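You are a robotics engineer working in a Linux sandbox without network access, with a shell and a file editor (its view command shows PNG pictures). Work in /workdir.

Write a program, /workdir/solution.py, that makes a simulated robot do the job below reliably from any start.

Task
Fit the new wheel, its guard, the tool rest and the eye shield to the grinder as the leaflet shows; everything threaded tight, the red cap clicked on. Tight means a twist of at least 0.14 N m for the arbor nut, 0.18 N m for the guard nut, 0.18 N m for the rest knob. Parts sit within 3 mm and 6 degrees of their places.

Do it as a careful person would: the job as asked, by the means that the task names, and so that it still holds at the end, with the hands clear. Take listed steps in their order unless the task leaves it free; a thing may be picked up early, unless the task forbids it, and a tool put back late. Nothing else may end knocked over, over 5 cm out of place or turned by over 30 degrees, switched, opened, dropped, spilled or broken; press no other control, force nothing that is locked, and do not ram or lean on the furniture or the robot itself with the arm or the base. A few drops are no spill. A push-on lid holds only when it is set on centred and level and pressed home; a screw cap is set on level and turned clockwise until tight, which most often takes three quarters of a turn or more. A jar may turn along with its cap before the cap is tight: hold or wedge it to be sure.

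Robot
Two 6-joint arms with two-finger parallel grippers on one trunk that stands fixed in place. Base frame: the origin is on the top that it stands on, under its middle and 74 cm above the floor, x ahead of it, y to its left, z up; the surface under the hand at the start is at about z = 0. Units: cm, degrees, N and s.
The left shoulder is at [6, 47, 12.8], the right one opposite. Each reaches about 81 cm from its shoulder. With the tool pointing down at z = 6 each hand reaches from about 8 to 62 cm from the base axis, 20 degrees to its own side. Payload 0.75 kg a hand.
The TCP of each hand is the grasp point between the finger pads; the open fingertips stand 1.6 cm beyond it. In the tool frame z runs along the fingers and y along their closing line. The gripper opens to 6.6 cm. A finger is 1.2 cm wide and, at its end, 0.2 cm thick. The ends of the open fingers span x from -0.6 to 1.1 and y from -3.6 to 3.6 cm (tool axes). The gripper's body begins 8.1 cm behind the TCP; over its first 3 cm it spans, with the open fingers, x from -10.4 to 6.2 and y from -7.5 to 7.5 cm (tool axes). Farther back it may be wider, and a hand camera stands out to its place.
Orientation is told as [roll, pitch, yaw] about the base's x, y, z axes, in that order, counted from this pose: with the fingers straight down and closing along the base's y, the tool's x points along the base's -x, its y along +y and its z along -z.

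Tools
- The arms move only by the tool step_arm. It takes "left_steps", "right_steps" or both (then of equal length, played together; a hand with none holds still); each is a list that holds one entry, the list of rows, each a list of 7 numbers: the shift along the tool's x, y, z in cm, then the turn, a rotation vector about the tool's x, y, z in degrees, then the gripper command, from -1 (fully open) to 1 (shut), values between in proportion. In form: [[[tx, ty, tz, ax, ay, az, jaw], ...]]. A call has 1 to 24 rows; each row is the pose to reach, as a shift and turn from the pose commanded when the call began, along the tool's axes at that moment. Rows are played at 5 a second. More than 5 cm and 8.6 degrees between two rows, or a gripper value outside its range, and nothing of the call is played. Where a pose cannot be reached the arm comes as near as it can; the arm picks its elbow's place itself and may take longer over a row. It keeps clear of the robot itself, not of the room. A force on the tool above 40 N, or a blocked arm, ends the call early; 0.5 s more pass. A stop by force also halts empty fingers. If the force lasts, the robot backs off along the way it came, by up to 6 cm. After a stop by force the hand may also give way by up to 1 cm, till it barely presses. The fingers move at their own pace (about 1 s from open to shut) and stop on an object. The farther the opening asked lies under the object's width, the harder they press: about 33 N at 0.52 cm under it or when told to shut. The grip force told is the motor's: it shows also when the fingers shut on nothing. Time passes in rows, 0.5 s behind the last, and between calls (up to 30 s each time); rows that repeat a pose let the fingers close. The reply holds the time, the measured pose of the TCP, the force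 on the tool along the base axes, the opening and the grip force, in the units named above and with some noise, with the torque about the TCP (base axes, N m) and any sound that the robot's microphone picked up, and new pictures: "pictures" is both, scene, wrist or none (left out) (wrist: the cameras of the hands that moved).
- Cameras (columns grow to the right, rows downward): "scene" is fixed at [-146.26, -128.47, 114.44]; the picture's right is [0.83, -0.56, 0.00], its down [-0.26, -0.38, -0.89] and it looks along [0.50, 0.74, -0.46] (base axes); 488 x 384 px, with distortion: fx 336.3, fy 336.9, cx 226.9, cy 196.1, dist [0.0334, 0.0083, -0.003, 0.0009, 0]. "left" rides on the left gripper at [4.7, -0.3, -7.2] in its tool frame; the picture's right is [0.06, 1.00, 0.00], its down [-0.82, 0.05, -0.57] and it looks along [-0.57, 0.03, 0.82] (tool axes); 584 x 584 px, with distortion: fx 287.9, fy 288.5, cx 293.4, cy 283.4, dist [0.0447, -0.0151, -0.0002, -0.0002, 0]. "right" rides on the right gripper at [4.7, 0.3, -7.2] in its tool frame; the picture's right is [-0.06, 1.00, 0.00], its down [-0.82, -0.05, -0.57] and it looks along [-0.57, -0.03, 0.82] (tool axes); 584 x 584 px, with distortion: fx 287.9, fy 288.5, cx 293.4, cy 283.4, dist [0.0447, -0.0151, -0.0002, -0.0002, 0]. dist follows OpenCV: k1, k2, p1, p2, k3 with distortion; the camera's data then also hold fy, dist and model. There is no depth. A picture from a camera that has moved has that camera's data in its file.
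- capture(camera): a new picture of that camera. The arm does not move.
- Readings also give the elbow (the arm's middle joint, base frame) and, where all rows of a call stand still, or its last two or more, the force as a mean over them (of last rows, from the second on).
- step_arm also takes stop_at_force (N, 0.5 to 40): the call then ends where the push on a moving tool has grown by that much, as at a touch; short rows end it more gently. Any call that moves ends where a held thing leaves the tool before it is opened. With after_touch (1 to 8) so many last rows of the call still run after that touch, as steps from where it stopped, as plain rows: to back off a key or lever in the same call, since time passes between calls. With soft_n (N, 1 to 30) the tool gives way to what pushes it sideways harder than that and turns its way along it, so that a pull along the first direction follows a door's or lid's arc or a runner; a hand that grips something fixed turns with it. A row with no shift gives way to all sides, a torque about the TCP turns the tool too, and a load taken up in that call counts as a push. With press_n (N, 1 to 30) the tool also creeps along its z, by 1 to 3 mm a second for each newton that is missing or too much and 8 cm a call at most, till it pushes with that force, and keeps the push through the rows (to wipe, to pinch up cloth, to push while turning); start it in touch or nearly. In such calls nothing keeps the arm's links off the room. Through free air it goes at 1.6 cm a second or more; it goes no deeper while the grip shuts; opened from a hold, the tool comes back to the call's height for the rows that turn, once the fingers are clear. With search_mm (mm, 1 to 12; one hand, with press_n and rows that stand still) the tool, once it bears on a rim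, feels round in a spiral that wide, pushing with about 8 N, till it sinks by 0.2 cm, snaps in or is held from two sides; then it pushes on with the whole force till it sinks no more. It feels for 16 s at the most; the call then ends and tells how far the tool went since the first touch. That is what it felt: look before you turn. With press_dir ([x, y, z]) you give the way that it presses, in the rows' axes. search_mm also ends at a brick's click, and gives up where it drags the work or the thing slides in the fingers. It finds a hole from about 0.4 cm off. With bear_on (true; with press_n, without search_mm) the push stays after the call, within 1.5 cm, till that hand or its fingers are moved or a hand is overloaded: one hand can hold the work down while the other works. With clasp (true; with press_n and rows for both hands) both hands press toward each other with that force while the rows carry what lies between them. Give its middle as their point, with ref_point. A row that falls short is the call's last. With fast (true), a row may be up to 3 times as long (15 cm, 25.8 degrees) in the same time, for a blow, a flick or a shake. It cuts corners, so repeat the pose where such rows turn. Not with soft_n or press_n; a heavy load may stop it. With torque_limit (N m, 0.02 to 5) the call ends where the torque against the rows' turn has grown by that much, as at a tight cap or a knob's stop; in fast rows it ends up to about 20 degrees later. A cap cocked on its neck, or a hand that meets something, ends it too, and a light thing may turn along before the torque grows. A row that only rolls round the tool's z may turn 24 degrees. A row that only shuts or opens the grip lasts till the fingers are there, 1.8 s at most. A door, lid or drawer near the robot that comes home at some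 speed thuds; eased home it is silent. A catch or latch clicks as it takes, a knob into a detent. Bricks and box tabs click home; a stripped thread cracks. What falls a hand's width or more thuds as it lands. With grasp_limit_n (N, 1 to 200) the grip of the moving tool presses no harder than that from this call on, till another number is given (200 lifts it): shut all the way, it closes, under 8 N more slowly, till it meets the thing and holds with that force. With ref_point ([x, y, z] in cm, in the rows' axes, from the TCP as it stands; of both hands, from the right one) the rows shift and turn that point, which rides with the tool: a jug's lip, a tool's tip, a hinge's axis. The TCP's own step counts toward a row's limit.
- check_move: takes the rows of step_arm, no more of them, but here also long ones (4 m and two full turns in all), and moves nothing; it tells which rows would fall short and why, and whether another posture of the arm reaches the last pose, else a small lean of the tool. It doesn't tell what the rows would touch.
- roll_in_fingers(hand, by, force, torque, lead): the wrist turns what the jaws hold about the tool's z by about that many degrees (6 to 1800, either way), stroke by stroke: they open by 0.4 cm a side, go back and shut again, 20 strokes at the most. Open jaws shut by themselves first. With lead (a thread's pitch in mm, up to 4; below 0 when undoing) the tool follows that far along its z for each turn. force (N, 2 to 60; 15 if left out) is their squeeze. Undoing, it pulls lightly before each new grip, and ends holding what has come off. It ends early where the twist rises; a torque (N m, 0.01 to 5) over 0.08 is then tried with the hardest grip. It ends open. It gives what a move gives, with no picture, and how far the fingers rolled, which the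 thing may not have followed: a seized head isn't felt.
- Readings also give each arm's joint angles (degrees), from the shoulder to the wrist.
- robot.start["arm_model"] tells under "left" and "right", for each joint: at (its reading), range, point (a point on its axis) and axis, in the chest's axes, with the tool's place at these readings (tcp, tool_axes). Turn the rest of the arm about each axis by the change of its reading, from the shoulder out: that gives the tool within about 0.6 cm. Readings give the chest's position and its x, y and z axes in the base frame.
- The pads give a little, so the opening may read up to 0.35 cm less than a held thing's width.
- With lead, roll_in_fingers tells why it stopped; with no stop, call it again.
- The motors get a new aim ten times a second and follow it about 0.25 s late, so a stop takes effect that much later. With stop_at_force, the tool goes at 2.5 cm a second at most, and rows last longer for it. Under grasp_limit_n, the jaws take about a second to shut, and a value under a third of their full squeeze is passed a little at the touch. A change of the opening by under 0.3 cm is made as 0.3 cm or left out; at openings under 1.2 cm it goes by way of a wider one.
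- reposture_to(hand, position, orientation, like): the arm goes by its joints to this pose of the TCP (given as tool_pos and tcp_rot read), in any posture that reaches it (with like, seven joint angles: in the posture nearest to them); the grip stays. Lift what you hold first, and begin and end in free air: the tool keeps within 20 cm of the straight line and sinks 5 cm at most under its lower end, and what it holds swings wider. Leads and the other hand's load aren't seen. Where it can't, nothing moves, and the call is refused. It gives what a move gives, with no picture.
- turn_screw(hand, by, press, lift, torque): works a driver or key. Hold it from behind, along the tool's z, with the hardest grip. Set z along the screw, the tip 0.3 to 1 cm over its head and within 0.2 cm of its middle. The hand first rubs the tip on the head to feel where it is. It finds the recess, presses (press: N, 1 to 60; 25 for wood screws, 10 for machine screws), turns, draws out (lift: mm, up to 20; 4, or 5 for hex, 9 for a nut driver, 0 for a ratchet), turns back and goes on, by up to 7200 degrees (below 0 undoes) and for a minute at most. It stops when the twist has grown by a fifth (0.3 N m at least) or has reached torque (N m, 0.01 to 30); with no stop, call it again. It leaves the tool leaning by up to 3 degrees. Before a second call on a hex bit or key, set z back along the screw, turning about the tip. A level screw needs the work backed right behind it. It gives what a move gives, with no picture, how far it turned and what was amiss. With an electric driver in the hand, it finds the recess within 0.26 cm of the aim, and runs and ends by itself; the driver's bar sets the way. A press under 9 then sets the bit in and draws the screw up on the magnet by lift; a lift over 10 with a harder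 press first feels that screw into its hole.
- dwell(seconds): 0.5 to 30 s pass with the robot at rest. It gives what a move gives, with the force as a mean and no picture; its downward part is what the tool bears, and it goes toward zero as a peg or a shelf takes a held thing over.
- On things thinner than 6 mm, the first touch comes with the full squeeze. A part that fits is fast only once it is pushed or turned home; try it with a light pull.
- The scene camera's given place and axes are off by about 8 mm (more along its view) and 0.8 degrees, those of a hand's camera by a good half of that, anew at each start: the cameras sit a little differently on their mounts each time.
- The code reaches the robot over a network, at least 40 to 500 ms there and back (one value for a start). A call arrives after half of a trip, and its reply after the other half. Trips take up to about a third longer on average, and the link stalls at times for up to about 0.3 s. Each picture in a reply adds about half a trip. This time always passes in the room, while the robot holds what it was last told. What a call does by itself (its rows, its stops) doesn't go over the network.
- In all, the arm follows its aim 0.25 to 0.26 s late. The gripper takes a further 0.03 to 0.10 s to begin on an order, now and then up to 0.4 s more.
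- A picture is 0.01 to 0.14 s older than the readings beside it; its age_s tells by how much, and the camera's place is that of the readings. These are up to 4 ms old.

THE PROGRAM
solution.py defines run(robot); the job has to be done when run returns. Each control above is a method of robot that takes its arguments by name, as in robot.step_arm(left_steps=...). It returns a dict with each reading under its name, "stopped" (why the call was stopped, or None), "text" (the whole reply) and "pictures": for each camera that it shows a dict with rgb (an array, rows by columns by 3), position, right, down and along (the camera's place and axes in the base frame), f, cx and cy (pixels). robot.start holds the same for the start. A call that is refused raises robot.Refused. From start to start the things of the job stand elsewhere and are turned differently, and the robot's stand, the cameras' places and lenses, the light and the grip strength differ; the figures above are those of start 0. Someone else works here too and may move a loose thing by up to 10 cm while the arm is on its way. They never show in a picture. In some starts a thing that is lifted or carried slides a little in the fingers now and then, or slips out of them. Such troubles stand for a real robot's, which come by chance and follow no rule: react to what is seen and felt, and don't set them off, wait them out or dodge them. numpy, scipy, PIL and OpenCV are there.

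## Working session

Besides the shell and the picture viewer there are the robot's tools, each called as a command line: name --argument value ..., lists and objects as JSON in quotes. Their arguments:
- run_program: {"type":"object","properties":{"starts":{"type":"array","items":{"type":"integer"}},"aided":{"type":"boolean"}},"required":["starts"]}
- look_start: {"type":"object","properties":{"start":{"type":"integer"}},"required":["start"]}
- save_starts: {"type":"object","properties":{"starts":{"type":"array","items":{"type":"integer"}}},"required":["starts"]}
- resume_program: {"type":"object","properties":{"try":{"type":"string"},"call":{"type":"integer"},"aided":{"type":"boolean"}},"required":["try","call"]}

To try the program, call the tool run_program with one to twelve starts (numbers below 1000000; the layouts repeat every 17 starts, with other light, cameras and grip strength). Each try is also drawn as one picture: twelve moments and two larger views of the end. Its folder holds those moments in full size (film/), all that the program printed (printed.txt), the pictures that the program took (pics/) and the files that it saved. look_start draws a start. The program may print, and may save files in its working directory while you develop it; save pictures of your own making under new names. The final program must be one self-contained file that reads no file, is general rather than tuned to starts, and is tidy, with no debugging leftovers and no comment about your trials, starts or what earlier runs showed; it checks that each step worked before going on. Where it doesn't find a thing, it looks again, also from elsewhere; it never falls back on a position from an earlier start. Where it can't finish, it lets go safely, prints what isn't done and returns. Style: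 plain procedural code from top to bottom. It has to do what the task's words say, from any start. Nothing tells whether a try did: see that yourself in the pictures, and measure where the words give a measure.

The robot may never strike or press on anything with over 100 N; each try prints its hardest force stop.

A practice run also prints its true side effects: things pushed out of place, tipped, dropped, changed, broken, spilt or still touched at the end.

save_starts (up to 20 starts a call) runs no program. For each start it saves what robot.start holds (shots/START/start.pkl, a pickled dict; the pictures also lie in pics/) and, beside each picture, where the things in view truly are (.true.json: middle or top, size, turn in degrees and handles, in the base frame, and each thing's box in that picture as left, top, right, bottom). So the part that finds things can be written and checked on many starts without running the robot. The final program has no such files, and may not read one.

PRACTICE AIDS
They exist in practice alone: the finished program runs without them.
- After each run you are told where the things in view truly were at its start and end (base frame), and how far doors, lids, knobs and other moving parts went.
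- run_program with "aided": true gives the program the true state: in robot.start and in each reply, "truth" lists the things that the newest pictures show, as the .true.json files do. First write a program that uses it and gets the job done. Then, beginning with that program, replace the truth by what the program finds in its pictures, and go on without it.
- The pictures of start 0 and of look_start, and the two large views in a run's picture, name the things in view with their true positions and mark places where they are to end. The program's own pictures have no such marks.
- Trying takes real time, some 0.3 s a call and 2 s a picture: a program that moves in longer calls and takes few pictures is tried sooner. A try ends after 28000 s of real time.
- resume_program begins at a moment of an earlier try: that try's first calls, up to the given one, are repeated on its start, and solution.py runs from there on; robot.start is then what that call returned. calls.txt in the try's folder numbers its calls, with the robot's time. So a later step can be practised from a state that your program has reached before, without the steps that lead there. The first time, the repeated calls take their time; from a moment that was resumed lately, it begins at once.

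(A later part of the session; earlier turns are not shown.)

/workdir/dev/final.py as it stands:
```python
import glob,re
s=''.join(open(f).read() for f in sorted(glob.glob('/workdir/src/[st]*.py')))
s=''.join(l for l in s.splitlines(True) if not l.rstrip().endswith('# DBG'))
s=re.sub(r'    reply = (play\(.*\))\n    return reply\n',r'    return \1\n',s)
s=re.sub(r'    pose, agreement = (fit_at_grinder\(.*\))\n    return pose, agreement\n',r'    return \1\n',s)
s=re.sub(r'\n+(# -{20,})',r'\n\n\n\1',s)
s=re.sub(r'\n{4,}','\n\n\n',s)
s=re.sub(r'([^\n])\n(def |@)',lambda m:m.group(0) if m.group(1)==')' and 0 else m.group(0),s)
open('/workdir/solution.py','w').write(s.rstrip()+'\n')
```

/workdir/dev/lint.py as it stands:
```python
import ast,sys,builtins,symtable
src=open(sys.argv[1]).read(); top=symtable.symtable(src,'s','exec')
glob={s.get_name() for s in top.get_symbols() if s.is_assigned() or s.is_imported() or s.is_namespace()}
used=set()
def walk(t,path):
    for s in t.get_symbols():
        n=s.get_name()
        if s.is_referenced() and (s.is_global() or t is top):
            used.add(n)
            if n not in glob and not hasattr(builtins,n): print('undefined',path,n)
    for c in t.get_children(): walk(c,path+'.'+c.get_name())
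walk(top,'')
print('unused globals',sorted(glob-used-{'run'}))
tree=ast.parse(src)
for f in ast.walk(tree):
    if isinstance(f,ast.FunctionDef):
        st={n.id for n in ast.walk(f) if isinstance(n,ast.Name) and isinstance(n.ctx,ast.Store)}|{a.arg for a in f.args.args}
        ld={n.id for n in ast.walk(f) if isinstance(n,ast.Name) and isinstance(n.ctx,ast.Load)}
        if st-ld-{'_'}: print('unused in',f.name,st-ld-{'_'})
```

```bash
cd /workdir; cat src/t1_job.py
```

```text
def start_thread(robot, hand, step, seat, radius):
    """Sets the held nut on the tip of its thread. Returns whether it bears on it, centred and level."""
    arm, tip = arms[hand], step[3][0]
    sink(robot, hand, seat, tip + .45, .3, 0.)
    reply = arm['part'] and sink(robot, hand, seat, tip - .35, .05, .8 * radius, still=1, pictures='wrist')
    if not arm['part'] or measure_held(robot, hand, reply)[0] < SEEN:
        return False
    highest = tip + (.2 if step[0] == 'arbor nut' else .08)
    return norm((held_pose(hand)[0] - seat[0])[:2]) < .2 and height_of(hand) < highest and lean_of(held_pose(hand)) < 4.


def nut_tool(hand, seat, level, angle, aside=0.):
    """The tool's pose round a nut that stands at a level on its pin: turned by an angle, and set a little aside."""
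    position, axes = about(seat[0], compose(at_height(seat, level), arms[hand]['grasp']['pose']), angle)
    return position + aside * np.cross(axes[:, 1], UP), axes


def screw_down(robot, hand, step, seat):
    """Turns the nut down its thread, stroke by stroke, and lets go. Returns whether it got to its seat.

    The last strokes are short and each takes another grip. The twist that ends a stroke is raised step by
    step, so that the nut is known to bear more than is asked even where the fingers slip on it.
    """
    arm, kind, centre, part = arms[hand], step[0], seat[0], arms[hand]['part']
    (pitch, twist), opening = THREADS[kind], arm['grasp']['width'] + 2 * THREAD_GAP
    park(robot, other(hand))
    first, last = swing(hand, centre, nut_tool(hand, seat, centre[2], 0.), opening, things())
    say('swing', first, last)  # DBG
    level, angle, felt, finishing, proving, unseen = step[3][0] - .15, 0., 0., 0, 0, 0
    tool = tool_for(hand, at_height(seat, level - .15))
    for stroke in range(90):
        turn, limit = max(last - angle, -40. if felt else -75. if finishing else -360.), max(twist + .01, felt + .06)
        path = arc(hand, centre, tool, turn, min(-pitch * turn / 360, level - centre[2]))
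        reply = play(robot, with_jaws(hand, 0., commands_for(hand, path, True)), torque_limit=limit)
        halted, slipped = 'torque' in (reply['stopped'] or ''), not arm['part']
        if slipped:
            scene['lost'].pop()
        middle = (first + last) / 2
        reached = middle + wrap(heading(tool_pose(hand)[1][:, 1]) - heading(nut_tool(hand, seat, level, middle)[1][:, 1]))
        level = max(centre[2], level - pitch * (angle - reached) / 360)
        say(' turned', stroke, round(level - centre[2], 2), round(angle), round(reached), round(limit, 2), 'HALT' * halted, forces(hand), truth(kind, centre))  # DBG
        angle = first - max(0., first - last - 75.) * (.38 * finishing % 1.)
        aside = (0., -.2, .2)[finishing % 3]
        looks = stroke % 4 == 0 or halted and not felt or slipped or unseen
        back = arc(hand, centre, nut_tool(hand, seat, level, reached, aside), angle - reached, 0.)
        reply = play(robot, with_jaws(hand, opening, commands_for(hand, back)), **({'still': 1, 'pictures': 'wrist'} if looks else {}))
        arm['part'] = part
        if looks:
            pose, agreement = inspect(robot, hand, kind, at_height(seat, level), reply)
            say(' nut', round(agreement, 2), pp(pose, seat))  # DBG
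            level = np.clip(pose[0][2], centre[2], step[3][0]) if agreement > SEEN else level
            unseen = unseen + 1 if slipped and agreement < SEEN else 0
        tool = nut_tool(hand, seat, level, angle, aside)
        felt = limit if halted and level < centre[2] + .28 else felt
        finishing += felt > 0 or level < centre[2] + .05
        proving += felt > twist
        if felt > twist + .12 or proving > 7 or finishing >= 36 or unseen > 1:
            break
        if norm(tool_pose(hand)[0] - tool[0]) > .2:
            say('  mend', tool_pose(hand)[0] - tool[0])  # DBG
            glide(robot, hand, [tool], .2)
    let_go(robot, hand, THREAD_GAP)
    if unseen > 1 and not felt:
        scene['lost'].append((kind, seat))
        return False
    scene['fitted'].append({'kind': kind, 'pose': seat, 'fast': felt > twist})
    return True


def press_home(robot, hand, step, seat, radius):
    """Pushes the held cap onto the post till it clicks. Returns whether it has."""
    scene['heard'].clear()
    sink(robot, hand, seat, step[3][0] + .45, .3, 0.)
    for depth, share in ((.45, 1.), (.9, .5), (1.3, 0.), (1.7, 0.), (2., 0.)):
        if arms[hand]['part'] and not scene['heard']:
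            sink(robot, hand, seat, step[3][0] - depth, .06, share * radius)
            say('  cap', truth('cap'))  # DBG
    return bool(scene['heard'])


# ----------------------------------------------------------------------------- the job

def is_seated(kind, pose, seat):
    off, turns = pose_error(pose, seat), LOOKS[kind][1] == 1
    askew = math.degrees(math.acos(min(1., pose[1][:, 2] @ seat[1][:, 2]))) > 4.5 or turns and abs(off[5]) > 15.
    return norm(off[:2]) < .3 and off[2] > -.3 and highest_hole(kind, pose) < seat[0][2] + .25 and not askew


def search_grinder(robot, step):
    """Looks for a step's part on top of the grinder."""
    kind, views = step[0], look_around(robot, scene['grinder'][0], True, 18.5)
    for view in views:
        anchor(view, [])
    found = find_perched(views, kind, things(), seat_of(step), step[3][0]) if views else []
    searched(kind, seat_of(step)[0], views, found, seat_of(step))  # DBG
    if found and found[0][0] > FOUND:
        scene['loose'].append({'kind': kind, 'pose': right_way_up(views, kind, found[0][1], things()), 'checked': True})


def find_lost(robot, step=None):
    """Looks for what has moved or slipped: on the table, and then on the grinder if it fell near that."""
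    while scene['lost']:
        kind, pose = scene['lost'].pop()
        if search_near(robot, kind, pose):
            continue
        if kind == 'block':
            scene['loose'].append({'kind': kind, 'pose': pose})
        elif step and is_up_high(pose) and norm((pose[0] - scene['grinder'][0])[:2]) < 22.:
            search_grinder(robot, step)


def fit_held(robot, hand, step, seat):
    """Sets the held part on its pin, lets go and looks at it. Returns whether it sits in its place.

    A part that sticks halfway down is let go now and then, as its own weight may seat it.
    """
    arm, kind, part = arms[hand], step[0], arms[hand]['part']
    set_on = start_thread if kind in THREADS else press_home if kind == 'cap' else lower
    for attempt in range(6):
        aimed = aim(robot, hand, step, seat)
        if arm['part'] and not aimed:
            break
        down = aimed and set_on(robot, hand, step, seat, .11 + .025 * attempt)
        say('down', down)  # DBG
        if arm['part'] and not down and (attempt % 3 < 2 or highest_hole(kind, held_pose(hand)) > step[3][0] - 1.):
            continue
        if down and kind in THREADS:
            return screw_down(robot, hand, step, seat)
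        if not arm['part']:
            scene['lost'].pop()
        reply = let_go(robot, hand, still=2, pictures='wrist')
        pose, agreement = inspect(robot, hand, kind, at_height(seat, step[3][0]) if kind in THREADS else seat, reply)
        say('seen', round(agreement, 2), pp(pose, seat), truth(kind, seat[0]))  # DBG
        if kind not in THREADS and (is_seated(kind, pose, seat) if agreement > SEEN and not (down and kind == 'cap') else down):
            scene['fitted'].append({'kind': kind, 'pose': seat, 'fast': down or kind != 'cap'})
            return True
        if agreement > SEEN and norm((pose[0] - seat[0])[:2]) < .6:
            glide(robot, hand, [backed(compose(pose, arm['grasp']['pose']), 2.2)], .7)
            if grip(robot, hand, part, arm['grasp'], pose) and kind in THREADS:
                return screw_down(robot, hand, step, seat)
            if arm['part']:
                continue
            let_go(robot, hand)
        scene['lost'].append((kind, seat))
        return False
    if arm['part']:
        glide(robot, hand, [shifted(tool_pose(hand), max(step[3][0] + 2.5 - height_of(hand), .5) * UP)], .4)
    return False


def is_on_thread(step, pose):
    seat = seat_of(step)[0]
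    return step[0] in THREADS and norm((pose[0] - seat)[:2]) < .25 and seat[2] - .3 < pose[0][2] < step[3][0] + .15 and lean_of(pose) < 4.


def screw_in_place(robot, step, move):
    """Grips a nut that has come to stand on its thread and turns it down. Returns whether it got to its seat."""
    hand, opening = move['hand'], move['grasp']['width'] + 2 * THREAD_GAP
    if not take_hold(robot, dict(move, stand=(move['stand'][0], move['to'][1]), opening=opening)):
        return False
    measure_held(robot, hand)
    return screw_down(robot, hand, step, upright(*seat_of(step)[0], yaw_of(held_pose(hand))))


def pass_over(parts, seat):
    """Counts what no hand can take among the obstacles, as it may be something else, so that the search goes on."""
    for part in parts:
        forget(part)
        scene['fixed'].append((SHAPES[part['kind']], part['pose']))
    scene['lost'].append((parts[0]['kind'], seat))


def do_step(robot, step):
    """Fetches a part and fits it, finding it again if it has moved or slipped. Returns whether it is fitted."""
    kind = step[0]
    failed_picks.clear()
    for _ in range(12):
        find_lost(robot, step)
        if all(part['kind'] != kind for part in scene['loose']) and not search_bench(robot, kind):
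            return False
        parts = [part for part in scene['loose'] if part['kind'] == kind]
        for part in parts:
            if kind not in THREADS and kind != 'cap' and is_seated(kind, part['pose'], seat_of(step)):
                forget(part)
                scene['fitted'].append({'kind': kind, 'pose': seat_of(step), 'fast': True})
                return True
        parts = [part for part in parts if is_up_high(part['pose'])] or parts
        move = plan_move(step, [part for part in parts if not has_fallen(part)])
        if move['cost'] == math.inf:
            move = cheapest(plan_righting(part) for part in parts if has_fallen(part))
            failed_picks.extend((move['hand'], compose(move[end], move['grasp']['pose'])) for end in ('stand', 'to') if end in move)
        if move['cost'] == math.inf:
            say('no plan')  # DBG
            pass_over(parts, seat_of(step))
            continue
        hand = move['hand']
        say('=====', kind, round(move['cost'], 2), hand, move['grasp']['tilt'], pp(move['stand']), move.get('staged', ''), round(time.time() - T0), round(time.process_time()))  # DBG
        park(robot, other(hand))
        if is_on_thread(step, move['stand']) and not move.get('staged'):
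            if screw_in_place(robot, step, move):
                return True
            continue
        if not pick_up(robot, move):
            continue
        say('picked', forces(hand), pp(arms[hand]['hold'], invert(move['grasp']['pose'])))  # DBG
        seat = seat_of(step)[0], move['to'][1]
        if move.get('staged'):
            put_down(robot, hand, move['to'], invert(arms[hand]['hold']))
        elif bring(robot, hand, step, seat) and fit_held(robot, hand, step, seat):
            return True
        elif not arms[hand]['part'] and not scene['lost']:
            return False
        if arms[hand]['part']:
            failed_picks.append((hand, compose(move['stand'], move['grasp']['pose'])))
            set_aside(robot, hand)
    return False


def put_back(robot, kind, home):
    """Returns a thing that a falling part may have knocked away to its place. Returns whether it stands there."""
    for _ in range(5):
        last = [part['pose'] for part in scene['loose'] if part['kind'] == kind] + [pose for _, pose in scene['lost']] + [home]
        scene.update(loose=[part for part in scene['loose'] if part['kind'] != kind], lost=[])
        if not search_near(robot, kind, last[0]) and not search_bench(robot, kind):
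            return False
        part = scene['loose'][-1]
        grasps, obstacles = grasps_of(kind), things(part)
        if has_fallen(part):
            move = plan_righting(part)
        elif norm((part['pose'][0] - home[0])[:2]) < 3.:
            return True
        else:
            move = cheapest(best_move(hand, part, grasps, picks(hand, kind, stands_of(kind, home), grasps, obstacles), obstacles) for hand in HANDS)
        if move['cost'] == math.inf:
            return False
        say('===== back', kind, round(move['cost'], 2), move['hand'], pp(move['stand']), pp(move['to']))  # DBG
        park(robot, other(move['hand']))
        if pick_up(robot, move):
            put_down(robot, move['hand'], move['to'], invert(arms[move['hand']]['hold']))
        clear_hands(robot)
    return False


def look_over(robot):
    """Calibrates the arms and finds the grinder and its parts, in up to three rounds. Returns whether that worked."""
    for _ in range(3):
        views = survey(robot)
        if calibrate(views) and learn_scene(views):
            return True
    return False


def clear_hands(robot):
    for hand in HANDS:
        if arms[hand]['part']:
            set_aside(robot, hand)
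    for hand in HANDS:
        park(robot, hand)


def run(robot):
    robot = Spy(robot)  # DBG
    note(robot.start)
    for hand in HANDS:
        settle_command(robot, hand)
    done = 0
    if look_over(robot):
        clear_hands(robot)
        started(robot)  # DBG
        while done < len(STEPS) and do_step(robot, STEPS[done]):
            finished(done)  # DBG
            done += 1
        clear_hands(robot)
    undone = [kind + ' may be out of place' for kind, home in scene['knocked'].items() if not put_back(robot, kind, home)]
    undone += [part['kind'] + ' may be loose' for part in scene['fitted'] if not part['fast']] + [step[0] for step in STEPS[done:]]
    clear_hands(robot)
    savecalls(); dump('end'); say('END', done, undone, round(time.time() - T0))  # DBG
    print('Not done: ' + ', '.join(undone) + '.' if undone else 'All parts are fitted.')
```

```bash
cd /workdir; python dev/final.py; python -m py_compile solution.py; python dev/lint.py solution.py; wc -l solution.py; diff solution.py /tmp/final_028.py; grep -n "DBG\|say(\|pickle\|open(" solution.py; sed -n 1,50p solution.py; cp solution.py /tmp/final_035.py
```

```text
unused globals ['z']
2500 solution.py
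781,782c781
< BENCH_LOW, BENCH_HIGH, MAP_STEP, TINT_STEP = np.array([-6., -84.]), np.array([76., 62.]), .2, 2.
< # The table's tone in each hand's camera, and a map of how the light tints it from place to place.
---
> BENCH_LOW, BENCH_HIGH, MAP_STEP = np.array([-6., -84.]), np.array([76., 62.]), .2
791,797c790,791
< def tint_at(points):
<     """The light's tint at a two-dimensional array of points."""
<     return sample(table_tone['tint'], (points[..., :2] - BENCH_LOW) / TINT_STEP + 2)
< 
< 
< def likeness(view, colours, tints, tones):
<     """How much colours have one of the tones, and not the table's, from 0 to 1. Shining parts may not take on the light's tint."""
---
> def likeness(view, colours, tones):
>     """How much colours have one of the tones, and not the table's, from 0 to 1."""
799,800c793,794
<     apart = np.min([(((seen - np.float32(TONES[tone][:2])) / np.float32(TONES[tone][2:])) ** 2).sum(-1) for tone in tones for seen in (off, off - tints)], 0)
<     return np.exp(-.25 * apart ** 2) * (1 - np.exp(-.25 * (((off - tints) / np.float32([.1, .05])) ** 2).sum(-1) ** 2))
---
>     apart = np.min([(((off - np.float32(TONES[tone][:2])) / np.float32(TONES[tone][2:])) ** 2).sum(-1) for tone in tones], 0)
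>     return np.exp(-.25 * apart ** 2) * (1 - np.exp(-.25 * ((off / np.float32([.1, .05])) ** 2).sum(-1) ** 2))
831,844d824
<     table_tone['tint'] = np.zeros((1, 1, 2), np.float32)
< 
< 
< def learn_tint(views, masks, reach):
<     """Takes the middle tone within so many cells of each place as the light's tint there."""
<     grid, layers = level_grid(BENCH_LOW - 2 * TINT_STEP, BENCH_HIGH + 2 * TINT_STEP, TINT_STEP, 0.), []
<     for view, mask in zip(views, masks):
<         pixels = project(view, grid)
<         off = balance(sample(cv2.blur(view['rgb'], (3, 3)), pixels)) - table_tone[view['hand']]
<         bare = (sample(mask, pixels, cv2.INTER_NEAREST) > 0) & (np.abs(off - (-.15, 0.)) < (.37, .09)).all(-1)
<         layers.append(np.where((bare & (np.linalg.norm(grid - view['pose'][0], axis=-1) < 65))[..., None], off, np.nan))
<     cells = np.pad(np.ma.median(np.ma.masked_invalid(layers), 0).filled(np.nan), ((reach, reach), (reach, reach), (0, 0)), constant_values=np.nan)
<     around = np.lib.stride_tricks.sliding_window_view(cells, (2 * reach + 1, 2 * reach + 1), (0, 1)).reshape(*grid.shape[:2], 2, -1)
<     table_tone['tint'] = np.nanmedian(np.pad(around, ((0, 0), (0, 0), (0, 0), (0, 3))), -1).astype(np.float32)
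850c830
<     total, weight, tints = np.zeros(grid.shape[:2], np.float32), np.zeros(grid.shape[:2], np.float32), tint_at(grid)
---
>     total, weight = np.zeros(grid.shape[:2], np.float32), np.zeros(grid.shape[:2], np.float32)
860c840
<             total[window][seen] += near * likeness(view, sample(view['rgb'], pixels)[seen], tints[window][seen], tones)
---
>             total[window][seen] += near * likeness(view, sample(view['rgb'], pixels)[seen], tones)
962c942
<             shares.append(likeness(view, sample(view['rgb'], pixels[None]), tint_at(points[None]), LOOKS[kind][0])[0])
---
>             shares.append(likeness(view, sample(view['rgb'], pixels[None])[0], LOOKS[kind][0]))
991c971
<     for group, reach in ((WIDE, 6), (tuple(LOOKS)[5:], 3)):
---
>     for group in (WIDE, tuple(LOOKS)[5:]):
993d972
<         learn_tint(views, masks, reach)
1364c1343,1346
<         if reply['stopped'] or 'out of reach' in reply['text']:
---
>         if 'out of reach' in reply['text']:
>             for hand in commands:
>                 arms[hand]['unsure'] = True
>         if reply['stopped']:
"""Fits wheel, guard, tool rest and eye shield to a bench grinder with two arms.

The arms first look the bench over and calibrate themselves on what they see. Then each part of
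the leaflet is found, picked up, measured in the fingers, set on its pin and checked in place.
Lengths are in cm, angles in degrees. A pose is a pair (position, rotation matrix) in the base frame.
"""
import functools
import math
import re

import cv2
import numpy as np
from scipy.spatial import ConvexHull, KDTree
from scipy.spatial.transform import Rotation

cv2.setNumThreads(1)


# ----------------------------------------------------------------------------- geometry of the arms

HANDS = ('left', 'right')
SHOULDER = {'left': np.array([6., 47., 12.81]), 'right': np.array([6., -47., 12.81])}
ELBOW_OFFSET, UPPER_ARM, FOREARM, HAND_LENGTH = 5.955, 30., 30., 19.98
JOINT_MIN = np.array([-175., -104., 2., -175., -105., -175.])
JOINT_MAX = np.array([175., 70., 178., 175., 126., 175.])
TOOL_DOWN = np.diag([-1., 1., -1.])
WRIST_TO_TOOL = np.array([[0., 0., 1.], [0., 1., 0.], [-1., 0., 0.]])
UP = np.array([0., 0., 1.])
OPEN = 6.6

# Joint offsets (6), shift (3) and turn (3) of the camera on its mount, per arm; found anew in each run.
calibration = {hand: np.zeros(12) for hand in HANDS}


def rot_x(angle):
    c, s = math.cos(math.radians(angle)), math.sin(math.radians(angle))
    return np.array([[1., 0., 0.], [0., c, -s], [0., s, c]])


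def rot_y(angle):
    c, s = math.cos(math.radians(angle)), math.sin(math.radians(angle))
    return np.array([[c, 0., s], [0., 1., 0.], [-s, 0., c]])


def rot_z(angle):
    c, s = math.cos(math.radians(angle)), math.sin(math.radians(angle))
    return np.array([[c, -s, 0.], [s, c, 0.], [0., 0., 1.]])


def rot_vec(vector):
```

run_program --starts '[3000,3001,3002,3003,3004,3005,3006,3007,3008,3009,3010,3011]'

```text
start 3000: the program ran to its end; ended at 2259 s after 725 calls; force stops 0; side effects: none; picture: runs/035_start3000/film.png
truly, at the start (base frame, cm): motor bearing middle [26.4, 11.4, 0.6], turned -2.0 degrees; guard back middle [52.5, 13.1, 0.7], turned -1.0 degrees; wheel flange middle [15.0, 16.7, 0.4], turned -46.0 degrees; wheel flange middle [36.3, 15.8, 0.4], turned -177.0 degrees; wheel bush middle [16.7, -18.2, 0.8], turned -85.0 degrees; new grinding wheel middle [45.2, 37.2, 3.8], turned -112.0 degrees; guard sleeve middle [23.3, -36.4, 2.3], turned -104.0 degrees; guard hood middle [43.0, -21.7, 3.1], turned 99.0 degrees; tool rest middle [26.0, -20.0, 2.6], turned -3.0 degrees; spark guard middle [17.9, -36.0, 2.1], turned 172.0 degrees; eye shield middle [19.6, 7.1, 2.4], turned -167.0 degrees; arbor nut middle [34.1, 25.4, 0.6], turned -33.0 degrees; guard nut middle [22.1, -4.2, 0.8], turned -69.0 degrees; guard nut middle [27.3, -7.8, 0.8], turned 74.0 degrees; guard nut middle [16.3, -2.8, 0.8], turned -87.0 degrees; rest knob middle [49.3, -39.5, 1.3], turned -35.0 degrees
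truly, at the end (base frame, cm): guard back middle [42.2, -2.1, 13.2], turned -90.0 degrees; new grinding wheel middle [40.3, -2.1, 15.5], turned 80.0 degrees; guard sleeve middle [36.9, 5.4, 15.0], turned 45.0 degrees; guard sleeve middle [48.4, -2.0, 15.0], turned 117.0 degrees; guard hood middle [42.1, -2.0, 15.9], turned -90.0 degrees; tool rest middle [31.6, -6.0, 15.1], turned -89.0 degrees; spark guard middle [33.2, 3.5, 14.6], turned -91.0 degrees; eye shield middle [30.1, 2.3, 15.7], turned -91.0 degrees; guard nut middle [36.9, -9.3, 18.4], turned -8.0 degrees; guard nut middle [48.4, -2.0, 18.4], turned -135.0 degrees; guard nut middle [36.9, 5.3, 18.4], turned 109.0 degrees; rest knob middle [30.9, -7.4, 14.5], turned 51.0 degrees; post cap middle [32.5, 4.2, 18.8], turned 65.0 degrees; peg board middle [36.8, -39.5, 1.4], turned -90.0 degrees; wheel block middle [45.2, 37.2, 1.5], turned -112.0 degrees; swivel head middle [40.0, 69.4, 3.3], turned -90.0 degrees
All parts are fitted.

start 3001: the program ran to its end; ended at 2284 s after 725 calls; force stops 0; side effects: none; picture: runs/035_start3001/film.png
truly, at the start (base frame, cm): guard back middle [41.0, 24.3, 0.7], turned -83.0 degrees; shaft collar middle [22.7, 7.7, 0.5], turned -120.0 degrees; wheel flange middle [11.3, 32.6, 0.4], turned -59.0 degrees; wheel flange middle [4.4, 13.8, 0.4], turned -52.0 degrees; wheel bush middle [17.8, 9.8, 0.8], turned 29.0 degrees; new grinding wheel middle [38.2, 44.7, 3.8], turned -80.0 degrees; guard sleeve middle [23.4, 2.0, 2.3], turned -79.0 degrees; guard sleeve middle [31.0, -20.9, 2.3], turned 2.0 degrees; guard sleeve middle [19.5, -43.5, 2.3], turned 145.0 degrees; guard hood middle [40.7, -18.5, 3.1], turned -90.0 degrees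; tool rest middle [28.9, -46.2, 2.6], turned 52.0 degrees; spark guard middle [15.1, -28.0, 2.1], turned 144.0 degrees; eye shield middle [25.0, 33.4, 2.4], turned 5.0 degrees; arbor nut middle [51.7, 5.2, 0.6], turned -88.0 degrees; guard nut middle [17.4, -34.1, 0.8], turned 10.0 degrees; guard nut middle [43.9, -38.5, 0.8], turned -99.0 degrees
truly, at the end (base frame, cm): guard back middle [37.1, 3.0, 13.2], turned -90.0 degrees; new grinding wheel middle [35.2, 3.0, 15.5], turned -46.0 degrees; guard sleeve middle [31.8, 10.4, 15.0], turned 141.0 degrees; guard sleeve middle [31.9, -4.3, 15.0], turned -12.0 degrees; guard hood middle [37.2, 3.0, 15.9], turned -90.0 degrees; tool rest middle [26.7, -1.0, 15.1], turned -88.0 degrees; spark guard middle [28.2, 8.5, 14.6], turned -90.0 degrees; eye shield middle [25.2, 7.3, 15.7], turned -90.0 degrees; guard nut middle [31.9, -4.3, 18.4], turned -178.0 degrees; guard nut middle [31.9, 10.3, 18.4], turned -41.0 degrees; rest knob middle [25.9, -2.4, 14.5], turned 137.0 degrees; post cap middle [27.5, 9.2, 18.8], turned -90.0 degrees; peg board middle [31.8, -34.5, 1.4], turned -90.0 degrees; wheel block middle [38.2, 44.6, 1.5], turned -80.0 degrees; swivel head middle [35.0, 74.4, 3.3], turned -90.0 degrees; wheel end leaflet middle [59.3, -26.3, 13.3], turned -90.0 degrees
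All parts are fitted.

start 3002: the program ran to its end; ended at 2126 s after 635 calls; force stops 1, the hardest at 40 N; side effects: none; picture: runs/035_start3002/film.png
truly, at the start (base frame, cm): motor bearing middle [9.0, 22.2, 0.6], turned -100.0 degrees; guard back middle [44.1, 24.2, 0.7], turned 12.0 degrees; shaft collar middle [25.1, 31.9, 0.5], turned -176.0 degrees; wheel flange middle [24.9, 24.3, 0.4], turned -95.0 degrees; wheel flange middle [19.5, 5.7, 0.4], turned 139.0 degrees; wheel bush middle [26.2, 17.2, 0.8], turned -100.0 degrees; new grinding wheel middle [40.7, 42.1, 3.8], turned -77.0 degrees; guard sleeve middle [46.9, -33.5, 2.3], turned -58.0 degrees; guard sleeve middle [39.9, -36.6, 3.5], turned 68.0 degrees; guard hood middle [45.7, -18.5, 3.1], turned -90.0 degrees; tool rest middle [24.6, -20.9, 2.6], turned -4.0 degrees; spark guard middle [28.7, -28.2, 2.1], turned -59.0 degrees; eye shield middle [16.7, 35.9, 2.4], turned -116.0 degrees; arbor nut middle [26.6, -13.8, 0.6], turned 79.0 degrees; guard nut middle [21.5, -9.6, 0.8], turned 27.0 degrees; guard nut middle [25.1, -36.5, 0.8], turned 95.0 degrees
truly, at the end (base frame, cm): guard back middle [42.2, 3.0, 13.2], turned -90.0 degrees; new grinding wheel middle [40.2, 3.0, 15.5], turned -89.0 degrees; guard sleeve middle [36.9, -4.3, 15.0], turned -137.0 degrees; guard sleeve middle [36.9, 10.4, 15.0], turned 49.0 degrees; guard hood middle [42.2, 3.1, 15.9], turned -90.0 degrees; tool rest middle [31.6, -1.0, 15.1], turned -89.0 degrees; spark guard middle [33.2, 8.5, 14.6], turned -90.0 degrees; eye shield middle [30.1, 7.3, 15.7], turned -90.0 degrees; guard nut middle [36.9, 10.4, 18.4], turned 164.0 degrees; guard nut middle [48.4, 3.0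, 18.4], turned 116.0 degrees; guard nut middle [36.9, -4.3, 18.4], turned 36.0 degrees; rest knob middle [30.9, -2.4, 14.5], turned -58.0 degrees; post cap middle [32.5, 9.2, 18.8], turned -63.0 degrees; peg board middle [40.3, -37.6, 1.4], turned -94.0 degrees; wheel block middle [40.7, 42.1, 1.5], turned -77.0 degrees
All parts are fitted.

start 3003: the program ran to its end; ended at 2423 s after 727 calls; force stops 0; side effects: none; picture: runs/035_start3003/film.png
truly, at the start (base frame, cm): motor bearing middle [9.9, -14.7, 0.6], turned 80.0 degrees; guard back middle [39.3, 15.7, 0.7], turned -83.0 degrees; wheel flange middle [23.1, 26.1, 0.4], turned -36.0 degrees; wheel flange middle [11.7, 35.5, 0.4], turned 152.0 degrees; new grinding wheel middle [33.2, 31.5, 3.8], turned -124.0 degrees; guard sleeve middle [33.3, -55.7, 2.3], turned 42.0 degrees; guard sleeve middle [40.7, -49.6, 2.3], turned -80.0 degrees; guard sleeve middle [43.0, -43.7, 2.3], turned -37.0 degrees; guard hood middle [40.7, -28.5, 3.1], turned -90.0 degrees; tool rest middle [20.9, -37.4, 2.6], turned -81.0 degrees; spark guard middle [23.3, -52.4, 2.1], turned 165.0 degrees; eye shield middle [-0.3, 12.7, 2.4], turned -121.0 degrees; arbor nut middle [20.7, -5.7, 0.6], turned -8.0 degrees; rest knob middle [20.2, -15.9, 1.3], turned -75.0 degrees; post cap middle [20.2, 34.2, 0.7], turned 85.0 degrees; wheel block middle [33.2, 31.5, 1.5], turned -124.0 degrees
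truly, at the end (base frame, cm): guard back middle [37.1, -7.0, 13.2], turned -90.0 degrees; new grinding wheel middle [35.3, -7.0, 15.5], turned 176.0 degrees; guard sleeve middle [31.9, 0.3, 15.0], turned -9.0 degrees; guard sleeve middle [43.4, -7.0, 15.0], turned 26.0 degrees; guard hood middle [37.2, -7.1, 15.9], turned -90.0 degrees; tool rest middle [26.6, -11.0, 15.1], turned -93.0 degrees; spark guard middle [28.2, -1.5, 14.6], turned -90.0 degrees; eye shield middle [25.1, -2.7, 15.7], turned -91.0 degrees; guard nut middle [31.9, 0.3, 18.4], turned 176.0 degrees; guard nut middle [43.4, -7.0, 18.4], turned 14.0 degrees; guard nut middle [31.9, -14.3, 18.4], turned -136.0 degrees; rest knob middle [25.9, -12.4, 14.5], turned 8.0 degrees; post cap middle [27.5, -0.8, 18.8], turned -82.0 degrees; peg board middle [37.0, -44.7, 1.4], turned -79.0 degrees; wheel block middle [33.2, 31.5, 1.5], turned -124.0 degrees; swivel head middle [35.0, 64.4, 3.3], turned -90.0 degrees
All parts are fitted.

start 3004: the program ran to its end; ended at 2381 s after 729 calls; force stops 0; side effects: none; picture: runs/035_start3004/film.png
truly, at the start (base frame, cm): motor bearing middle [3.1, 31.0, 0.6], turned -67.0 degrees; guard back middle [42.2, 27.9, 0.7], turned 94.0 degrees; shaft collar middle [18.7, 35.3, 0.5], turned 80.0 degrees; wheel flange middle [29.0, 34.4, 0.4], turned 139.0 degrees; wheel flange middle [4.8, 13.1, 0.4], turned 156.0 degrees; wheel bush middle [14.6, 24.7, 0.8], turned -169.0 degrees; new grinding wheel middle [38.3, 44.3, 3.8], turned -78.0 degrees; guard sleeve middle [40.9, -39.3, 2.3], turned 7.0 degrees; guard sleeve middle [43.0, -29.8, 2.3], turned -74.0 degrees; guard hood middle [34.2, -15.2, 3.1], turned -100.0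 degrees; tool rest middle [17.3, 0.7, 2.6], turned -3.0 degrees; spark guard middle [8.8, 4.4, 2.1], turned -145.0 degrees; eye shield middle [27.6, 20.0, 2.4], turned 55.0 degrees; arbor nut middle [46.5, 12.8, 0.6], turned 157.0 degrees; guard nut middle [22.0, -13.3, 0.8], turned 146.0 degrees; guard nut middle [26.0, -33.1, 0.8], turned 52.0 degrees
truly, at the end (base frame, cm): guard back middle [37.2, 3.0, 13.2], turned -90.0 degrees; new grinding wheel middle [35.2, 3.0, 15.5], turned -43.0 degrees; guard sleeve middle [31.9, -4.3, 15.0], turned 71.0 degrees; guard sleeve middle [31.9, 10.4, 15.0], turned -17.0 degrees; guard hood middle [37.2, 3.1, 15.9], turned -90.0 degrees; tool rest middle [26.6, -1.0, 15.1], turned -90.0 degrees; spark guard middle [28.2, 8.5, 14.6], turned -90.0 degrees; eye shield middle [25.1, 7.3, 15.7], turned -91.0 degrees; guard nut middle [31.9, -4.3, 18.4], turned 178.0 degrees; guard nut middle [31.9, 10.3, 18.4], turned -40.0 degrees; rest knob middle [25.9, -2.4, 14.5], turned 134.0 degrees; post cap middle [27.5, 9.2, 18.8], turned -60.0 degrees; peg board middle [31.8, -34.5, 1.4], turned -90.0 degrees; wheel block middle [38.3, 44.3, 1.5], turned -78.0 degrees; wheel end leaflet middle [59.0, -29.5, 13.3], turned -87.0 degrees; swivel head middle [35.0, 74.4, 3.3], turned -90.0 degrees
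All parts are fitted.

start 3005: the program ran to its end; ended at 2215 s after 670 calls; force stops 0; side effects: none; picture: runs/035_start3005/film.png
truly, at the start (base frame, cm): motor bearing middle [29.1, 33.0, 0.6], turned -54.0 degrees; guard back middle [47.2, 19.7, 0.7], turned -31.0 degrees; shaft collar middle [25.5, -6.0, 0.5], turned 132.0 degrees; wheel flange middle [9.1, 27.1, 0.4], turned -61.0 degrees; wheel flange middle [17.0, 10.6, 0.4], turned -165.0 degrees; wheel bush middle [21.9, 4.9, 0.8], turned -173.0 degrees; new grinding wheel middle [36.0, 42.3, 3.8], turned -110.0 degrees; guard sleeve middle [23.4, -42.8, 2.3], turned 167.0 degrees; guard sleeve middle [41.6, -33.4, 2.3], turned 50.0 degrees; guard hood middle [28.4, -17.2, 3.1], turned -177.0 degrees; tool rest middle [24.6, -30.9, 2.6], turned 51.0 degrees; spark guard middle [13.5, -10.5, 2.1], turned -69.0 degrees; eye shield middle [23.4, 24.1, 2.4], turned -136.0 degrees; arbor nut middle [10.6, 11.3, 0.6], turned -11.0 degrees; guard nut middle [26.6, 5.8, 0.8], turned 18.0 degrees; guard nut middle [22.8, 0.3, 0.8], turned -78.0 degrees
truly, at the end (base frame, cm): guard back middle [37.2, 3.0, 13.2], turned -90.0 degrees; new grinding wheel middle [35.2, 3.0, 15.5], turned -76.0 degrees; guard sleeve middle [31.9, -4.4, 15.0], turned 47.0 degrees; guard sleeve middle [31.9, 10.4, 15.0], turned 96.0 degrees; guard hood middle [37.1, 2.9, 15.9], turned -90.0 degrees; tool rest middle [26.7, -1.0, 15.1], turned -88.0 degrees; spark guard middle [28.2, 8.5, 14.6], turned -90.0 degrees; eye shield middle [25.1, 7.3, 15.7], turned -91.0 degrees; guard nut middle [31.9, -4.3, 18.4], turned 173.0 degrees; guard nut middle [31.9, 10.4, 18.4], turned 29.0 degrees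; rest knob middle [25.9, -2.4, 14.5], turned 51.0 degrees; post cap middle [27.5, 9.2, 18.8], turned -56.0 degrees; wheel block middle [35.9, 42.2, 1.5], turned -111.0 degrees; peg board middle [31.8, -34.5, 1.4], turned -90.0 degrees; swivel head middle [35.0, 74.5, 3.3], turned -90.0 degrees; wheel end leaflet middle [59.5, -27.4, 13.3], turned -90.0 degrees
All parts are fitted.

start 3006: the program ran to its end; ended at 2179 s after 675 calls; force stops 0; side effects: none; picture: runs/035_start3006/film.png
truly, at the start (base frame, cm): motor bearing middle [25.0, -3.5, 0.6], turned 2.0 degrees; guard back middle [49.2, 11.7, 0.7], turned 44.0 degrees; wheel flange middle [13.4, 14.5, 0.4], turned -111.0 degrees; wheel flange middle [30.2, 44.8, 0.4], turned -124.0 degrees; new grinding wheel middle [43.8, 32.7, 3.8], turned -113.0 degrees; guard sleeve middle [27.9, -27.1, 2.3], turned -148.0 degrees; guard sleeve middle [23.0, -43.5, 2.3], turned 90.0 degrees; guard sleeve middle [29.0, -35.3, 2.3], turned -76.0 degrees; guard hood middle [40.4, -24.7, 3.1], turned -92.0 degrees; tool rest middle [26.8, -57.2, 2.6], turned 56.0 degrees; spark guard middle [23.7, -21.6, 2.1], turned -133.0 degrees; eye shield middle [26.4, 31.0, 2.4], turned 22.0 degrees; rest knob middle [37.8, -39.0, 1.3], turned 52.0 degrees; swivel head middle [35.0, 64.5, 3.3], turned -90.0 degrees; wheel block middle [43.8, 32.7, 1.5], turned -113.0 degrees; peg board middle [31.8, -44.5, 1.4], turned -90.0 degrees
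truly, at the end (base frame, cm): guard back middle [37.1, -7.0, 13.2], turned -90.0 degrees; new grinding wheel middle [35.4, -7.1, 15.5], turned 54.0 degrees; guard sleeve middle [43.5, -7.0, 15.0], turned -90.0 degrees; guard sleeve middle [31.9, -14.3, 15.0], turned 119.0 degrees; guard sleeve middle [31.9, 0.3, 15.0], turned -9.0 degrees; guard hood middle [37.1, -7.0, 15.9], turned -90.0 degrees; tool rest middle [26.6, -11.0, 15.1], turned -89.0 degrees; spark guard middle [28.2, -1.5, 14.6], turned -92.0 degrees; eye shield middle [25.2, -2.7, 15.7], turned -89.0 degrees; guard nut middle [31.9, 0.4, 18.4], turned 114.0 degrees; rest knob middle [25.9, -12.4, 14.5], turned 143.0 degrees; post cap middle [27.5, -0.8, 18.8], turned -81.0 degrees; peg board middle [31.8, -44.5, 1.4], turned -90.0 degrees; swivel head middle [35.0, 64.5, 3.3], turned -90.0 degrees; wheel block middle [43.8, 32.7, 1.5], turned -113.0 degrees; fork side middle [23.3, 74.7, 0.4], turned -90.0 degrees
All parts are fitted.

start 3007: the program ran to its end; ended at 2747 s after 822 calls; force stops 0; side effects: none; picture: runs/035_start3007/film.png
truly, at the start (base frame, cm): motor bearing middle [35.7, 25.2, 0.6], turned 110.0 degrees; guard back middle [52.6, 18.9, 0.7], turned -158.0 degrees; shaft collar middle [22.1, -13.6, 0.5], turned 162.0 degrees; wheel bush middle [34.5, 12.1, 0.8], turned 178.0 degrees; new grinding wheel middle [28.1, 27.3, 3.8], turned -92.0 degrees; guard sleeve middle [20.8, -7.3, 2.3], turned 105.0 degrees; guard sleeve middle [36.6, -49.1, 2.3], turned -153.0 degrees; guard sleeve middle [44.8, -35.2, 2.3], turned -93.0 degrees; guard hood middle [44.1, -20.4, 3.1], turned -90.0 degrees; tool rest middle [46.8, -46.9, 2.6],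 turned 66.0 degrees; spark guard middle [16.1, -8.4, 2.1], turned 104.0 degrees; arbor nut middle [25.8, 9.0, 0.6], turned 112.0 degrees; guard nut middle [15.0, -27.9, 0.8], turned -15.0 degrees; guard nut middle [28.5, -37.3, 0.8], turned 20.0 degrees; guard nut middle [14.2, 1.3, 0.8], turned -121.0 degrees; rest knob middle [26.8, -5.5, 1.3], turned -19.0 degrees
truly, at the end (base frame, cm): guard back middle [42.2, -2.0, 13.2], turned -90.0 degrees; new grinding wheel middle [40.2, -2.1, 15.5], turned -27.0 degrees; guard sleeve middle [48.4, -1.9, 15.0], turned -156.0 degrees; guard hood middle [42.1, -2.0, 15.9], turned -90.0 degrees; tool rest middle [31.6, -6.0, 15.1], turned -90.0 degrees; spark guard middle [33.2, 3.5, 14.6], turned -90.0 degrees; eye shield middle [30.2, 2.2, 15.7], turned -89.0 degrees; peg board middle [36.8, -39.5, 1.4], turned -90.0 degrees; wheel block middle [28.1, 27.4, 1.5], turned -92.0 degrees; swivel head middle [40.0, 69.5, 3.3], turned -90.0 degrees
All parts are fitted.

start 3008: the program ran to its end; ended at 2422 s after 713 calls; force stops 0; side effects: none; picture: runs/035_start3008/film.png
truly, at the start (base frame, cm): motor bearing middle [13.4, -13.3, 0.6], turned 128.0 degrees; guard back middle [56.2, 12.6, 0.7], turned -89.0 degrees; shaft collar middle [28.3, -11.3, 0.5], turned 50.0 degrees; wheel flange middle [55.2, 29.0, 0.4], turned -58.0 degrees; wheel flange middle [26.7, 39.1, 0.4], turned -97.0 degrees; wheel bush middle [14.9, -27.0, 0.8], turned -52.0 degrees; new grinding wheel middle [36.2, 35.1, 3.8], turned -85.0 degrees; guard sleeve middle [36.3, -47.1, 2.3], turned -40.0 degrees; guard sleeve middle [18.2, -33.1, 2.3], turned -78.0 degrees; guard hood middle [45.2,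 -21.9, 3.1], turned -89.0 degrees; tool rest middle [6.7, -28.6, 2.6], turned 5.0 degrees; spark guard middle [25.8, -3.6, 2.1], turned -82.0 degrees; eye shield middle [21.6, 30.6, 2.4], turned -41.0 degrees; arbor nut middle [28.4, 19.3, 0.6], turned -65.0 degrees; guard nut middle [23.5, -29.0, 0.8], turned -111.0 degrees; guard nut middle [31.2, 7.4, 0.8], turned 50.0 degrees
truly, at the end (base frame, cm): guard back middle [42.1, -2.1, 13.2], turned -90.0 degrees; wheel flange middle [40.2, -2.0, 16.7], turned -35.0 degrees; new grinding wheel middle [40.3, -2.0, 15.5], turned -80.0 degrees; guard sleeve middle [36.9, -9.3, 15.0], turned 39.0 degrees; guard sleeve middle [36.9, 5.3, 15.0], turned 48.0 degrees; guard hood middle [42.2, -2.0, 15.9], turned -90.0 degrees; tool rest middle [31.6, -6.0, 15.1], turned -89.0 degrees; spark guard middle [33.2, 3.5, 14.6], turned -90.0 degrees; eye shield middle [30.1, 2.3, 15.7], turned -90.0 degrees; guard nut middle [48.4, -2.0, 18.4], turned -131.0 degrees; guard nut middle [36.9, -9.3, 18.4], turned 163.0 degrees; guard nut middle [36.9, 5.3, 18.4], turned 22.0 degrees; rest knob middle [30.9, -7.4, 14.5], turned 49.0 degrees; post cap middle [32.5, 4.2, 18.8], turned 77.0 degrees; wheel block middle [36.3, 35.1, 1.5], turned -85.0 degrees; peg board middle [36.8, -39.5, 1.4], turned -90.0 degrees
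All parts are fitted.

start 3009: the program ran to its end; ended at 2351 s after 734 calls; force stops 0; side effects: none; picture: runs/035_start3009/film.png
truly, at the start (base frame, cm): motor bearing middle [11.0, 31.2, 0.6], turned -14.0 degrees; guard back middle [43.6, 15.4, 0.7], turned -164.0 degrees; shaft collar middle [40.6, 32.4, 0.5], turned -14.0 degrees; wheel flange middle [62.2, 29.7, 0.4], turned -133.0 degrees; wheel flange middle [26.5, -2.1, 0.4], turned -116.0 degrees; wheel bush middle [29.3, -15.0, 0.8], turned 111.0 degrees; new grinding wheel middle [25.9, 23.5, 3.8], turned -127.0 degrees; guard sleeve middle [41.0, -34.6, 2.3], turned 60.0 degrees; guard sleeve middle [19.5, -25.2, 2.3], turned -26.0 degrees; guard hood middle [45.0, -22.1, 3.1], turned -91.0 degrees; tool rest middle [22.8, -15.1, 2.6], turned -92.0 degrees; spark guard middle [42.5, -40.0, 2.1], turned 72.0 degrees; eye shield middle [26.7, 44.2, 2.4], turned 16.0 degrees; arbor nut middle [49.9, 1.3, 0.6], turned -168.0 degrees; guard nut middle [27.8, -22.1, 0.8], turned 156.0 degrees; guard nut middle [26.2, 5.5, 0.8], turned -110.0 degrees
truly, at the end (base frame, cm): guard back middle [42.1, -2.0, 13.2], turned -90.0 degrees; wheel flange middle [40.2, -2.0, 16.7], turned -112.0 degrees; new grinding wheel middle [40.2, -2.1, 15.5], turned -44.0 degrees; guard sleeve middle [48.4, -1.9, 15.0], turned 114.0 degrees; guard sleeve middle [36.9, -9.3, 15.0], turned 118.0 degrees; guard sleeve middle [36.8, 5.4, 15.0], turned 49.0 degrees; guard hood middle [42.2, -1.9, 15.9], turned -90.0 degrees; tool rest middle [31.7, -6.0, 15.1], turned -88.0 degrees; spark guard middle [33.2, 3.5, 14.6], turned -90.0 degrees; eye shield middle [30.2, 2.3, 15.7],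 turned -90.0 degrees; guard nut middle [36.9, -9.3, 18.4], turned -63.0 degrees; guard nut middle [36.9, 5.4, 18.4], turned -34.0 degrees; guard nut middle [48.4, -2.0, 18.4], turned 73.0 degrees; post cap middle [32.5, 4.2, 18.8], turned 160.0 degrees; peg board middle [36.8, -39.5, 1.4], turned -90.0 degrees; wheel block middle [25.9, 23.4, 1.5], turned -127.0 degrees
All parts are fitted.

start 3010: the program ran to its end; ended at 2073 s after 631 calls; force stops 0; side effects: none; picture: runs/035_start3010/film.png
truly, at the start (base frame, cm): guard back middle [54.8, -9.0, 0.7], turned 126.0 degrees; shaft collar middle [37.8, -7.0, 0.5], turned -57.0 degrees; wheel flange middle [32.1, 3.6, 0.4], turned 97.0 degrees; wheel flange middle [34.3, 15.6, 0.4], turned -145.0 degrees; wheel bush middle [23.3, -20.7, 0.8], turned 78.0 degrees; new grinding wheel middle [49.3, 13.2, 3.8], turned -113.0 degrees; guard sleeve middle [43.5, -71.1, 2.3], turned -9.0 degrees; guard sleeve middle [20.7, -56.3, 2.3], turned -179.0 degrees; guard sleeve middle [28.2, -45.9, 2.3], turned 173.0 degrees; guard hood middle [45.7, -43.5, 3.1], turned -90.0 degrees; spark guard middle [29.9, -62.3, 2.1], turned 146.0 degrees; eye shield middle [17.7, -12.7, 2.4], turned -26.0 degrees; arbor nut middle [25.2, -32.6, 0.6], turned -69.0 degrees; guard nut middle [32.9, -43.2, 0.8], turned -89.0 degrees; guard nut middle [13.4, -22.3, 0.8], turned -71.0 degrees; guard nut middle [12.4, -64.0, 0.8], turned 16.0 degrees
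truly, at the end (base frame, cm): guard back middle [42.2, -22.0, 13.2], turned -90.0 degrees; wheel flange middle [40.3, -22.0, 16.7], turned 156.0 degrees; new grinding wheel middle [40.3, -22.1, 15.5], turned -86.0 degrees; guard sleeve middle [36.8, -14.7, 15.0], turned 28.0 degrees; guard sleeve middle [36.9, -29.3, 15.0], turned -99.0 degrees; guard hood middle [42.1, -22.0, 15.9], turned -90.0 degrees; tool rest middle [31.7, -26.0, 15.1], turned -92.0 degrees; spark guard middle [33.2, -16.5, 14.6], turned -89.0 degrees; eye shield middle [30.2, -17.7, 15.7], turned -90.0 degrees; guard nut middle [48.4, -22.0, 18.4], turned 35.0 degrees; guard nut middle [36.9, -14.6, 18.4], turned 17.0 degrees; guard nut middle [36.9, -29.3, 18.4], turned 170.0 degrees; rest knob middle [30.9, -27.4, 14.5], turned 6.0 degrees; post cap middle [32.5, -15.8, 18.8], turned 104.0 degrees; swivel head middle [40.0, 49.5, 3.3], turned -90.0 degrees; fork side middle [28.3, 59.7, 0.4], turned -90.0 degrees
All parts are fitted.

start 3011: the program ran to its end; ended at 2028 s after 642 calls; force stops 0; side effects: none; picture: runs/035_start3011/film.png
truly, at the start (base frame, cm): motor bearing middle [22.1, 38.1, 0.6], turned 21.0 degrees; guard back middle [38.2, 23.5, 0.7], turned -90.0 degrees; wheel flange middle [46.1, 50.4, 0.4], turned 73.0 degrees; wheel flange middle [20.8, 23.0, 0.4], turned -117.0 degrees; wheel bush middle [44.4, 7.9, 0.8], turned 132.0 degrees; new grinding wheel middle [32.1, 39.4, 3.8], turned -79.0 degrees; guard sleeve middle [29.9, -26.6, 2.3], turned -136.0 degrees; guard sleeve middle [22.4, -40.4, 2.3], turned 14.0 degrees; guard sleeve middle [14.4, -26.1, 2.3], turned -155.0 degrees; guard hood middle [36.7, -15.2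, 3.1], turned -92.0 degrees; tool rest middle [41.5, -41.2, 2.6], turned -93.0 degrees; spark guard middle [20.6, 0.9, 2.1], turned -15.0 degrees; eye shield middle [56.4, 27.2, 2.4], turned 17.0 degrees; arbor nut middle [50.6, 6.0, 0.6], turned -43.0 degrees; guard nut middle [25.1, -6.0, 0.8], turned 72.0 degrees; guard nut middle [16.8, -15.8, 0.8], turned 23.0 degrees
truly, at the end (base frame, cm): guard back middle [37.1, 3.0, 13.2], turned -90.0 degrees; wheel flange middle [35.3, 3.0, 16.7], turned -11.0 degrees; new grinding wheel middle [35.2, 2.9, 15.5], turned -34.0 degrees; guard sleeve middle [31.9, -4.3, 15.0], turned 29.0 degrees; guard sleeve middle [31.9, 10.3, 15.0], turned 121.0 degrees; guard hood middle [37.2, 3.0, 15.9], turned -90.0 degrees; tool rest middle [26.6, -1.0, 15.1], turned -87.0 degrees; spark guard middle [28.2, 8.5, 14.6], turned -89.0 degrees; eye shield middle [25.1, 7.3, 15.7], turned -91.0 degrees; guard nut middle [31.9, 10.4, 18.4], turned 128.0 degrees; guard nut middle [31.9, -4.3, 18.4], turned 99.0 degrees; guard nut middle [43.4, 3.0, 18.4], turned 84.0 degrees; post cap middle [27.5, 9.2, 18.8], turned -27.0 degrees; wheel block middle [32.1, 39.4, 1.5], turned -79.0 degrees; peg board middle [31.8, -34.5, 1.4], turned -90.0 degrees; swivel head middle [35.0, 74.5, 3.3], turned -90.0 degrees
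All parts are fitted.
```

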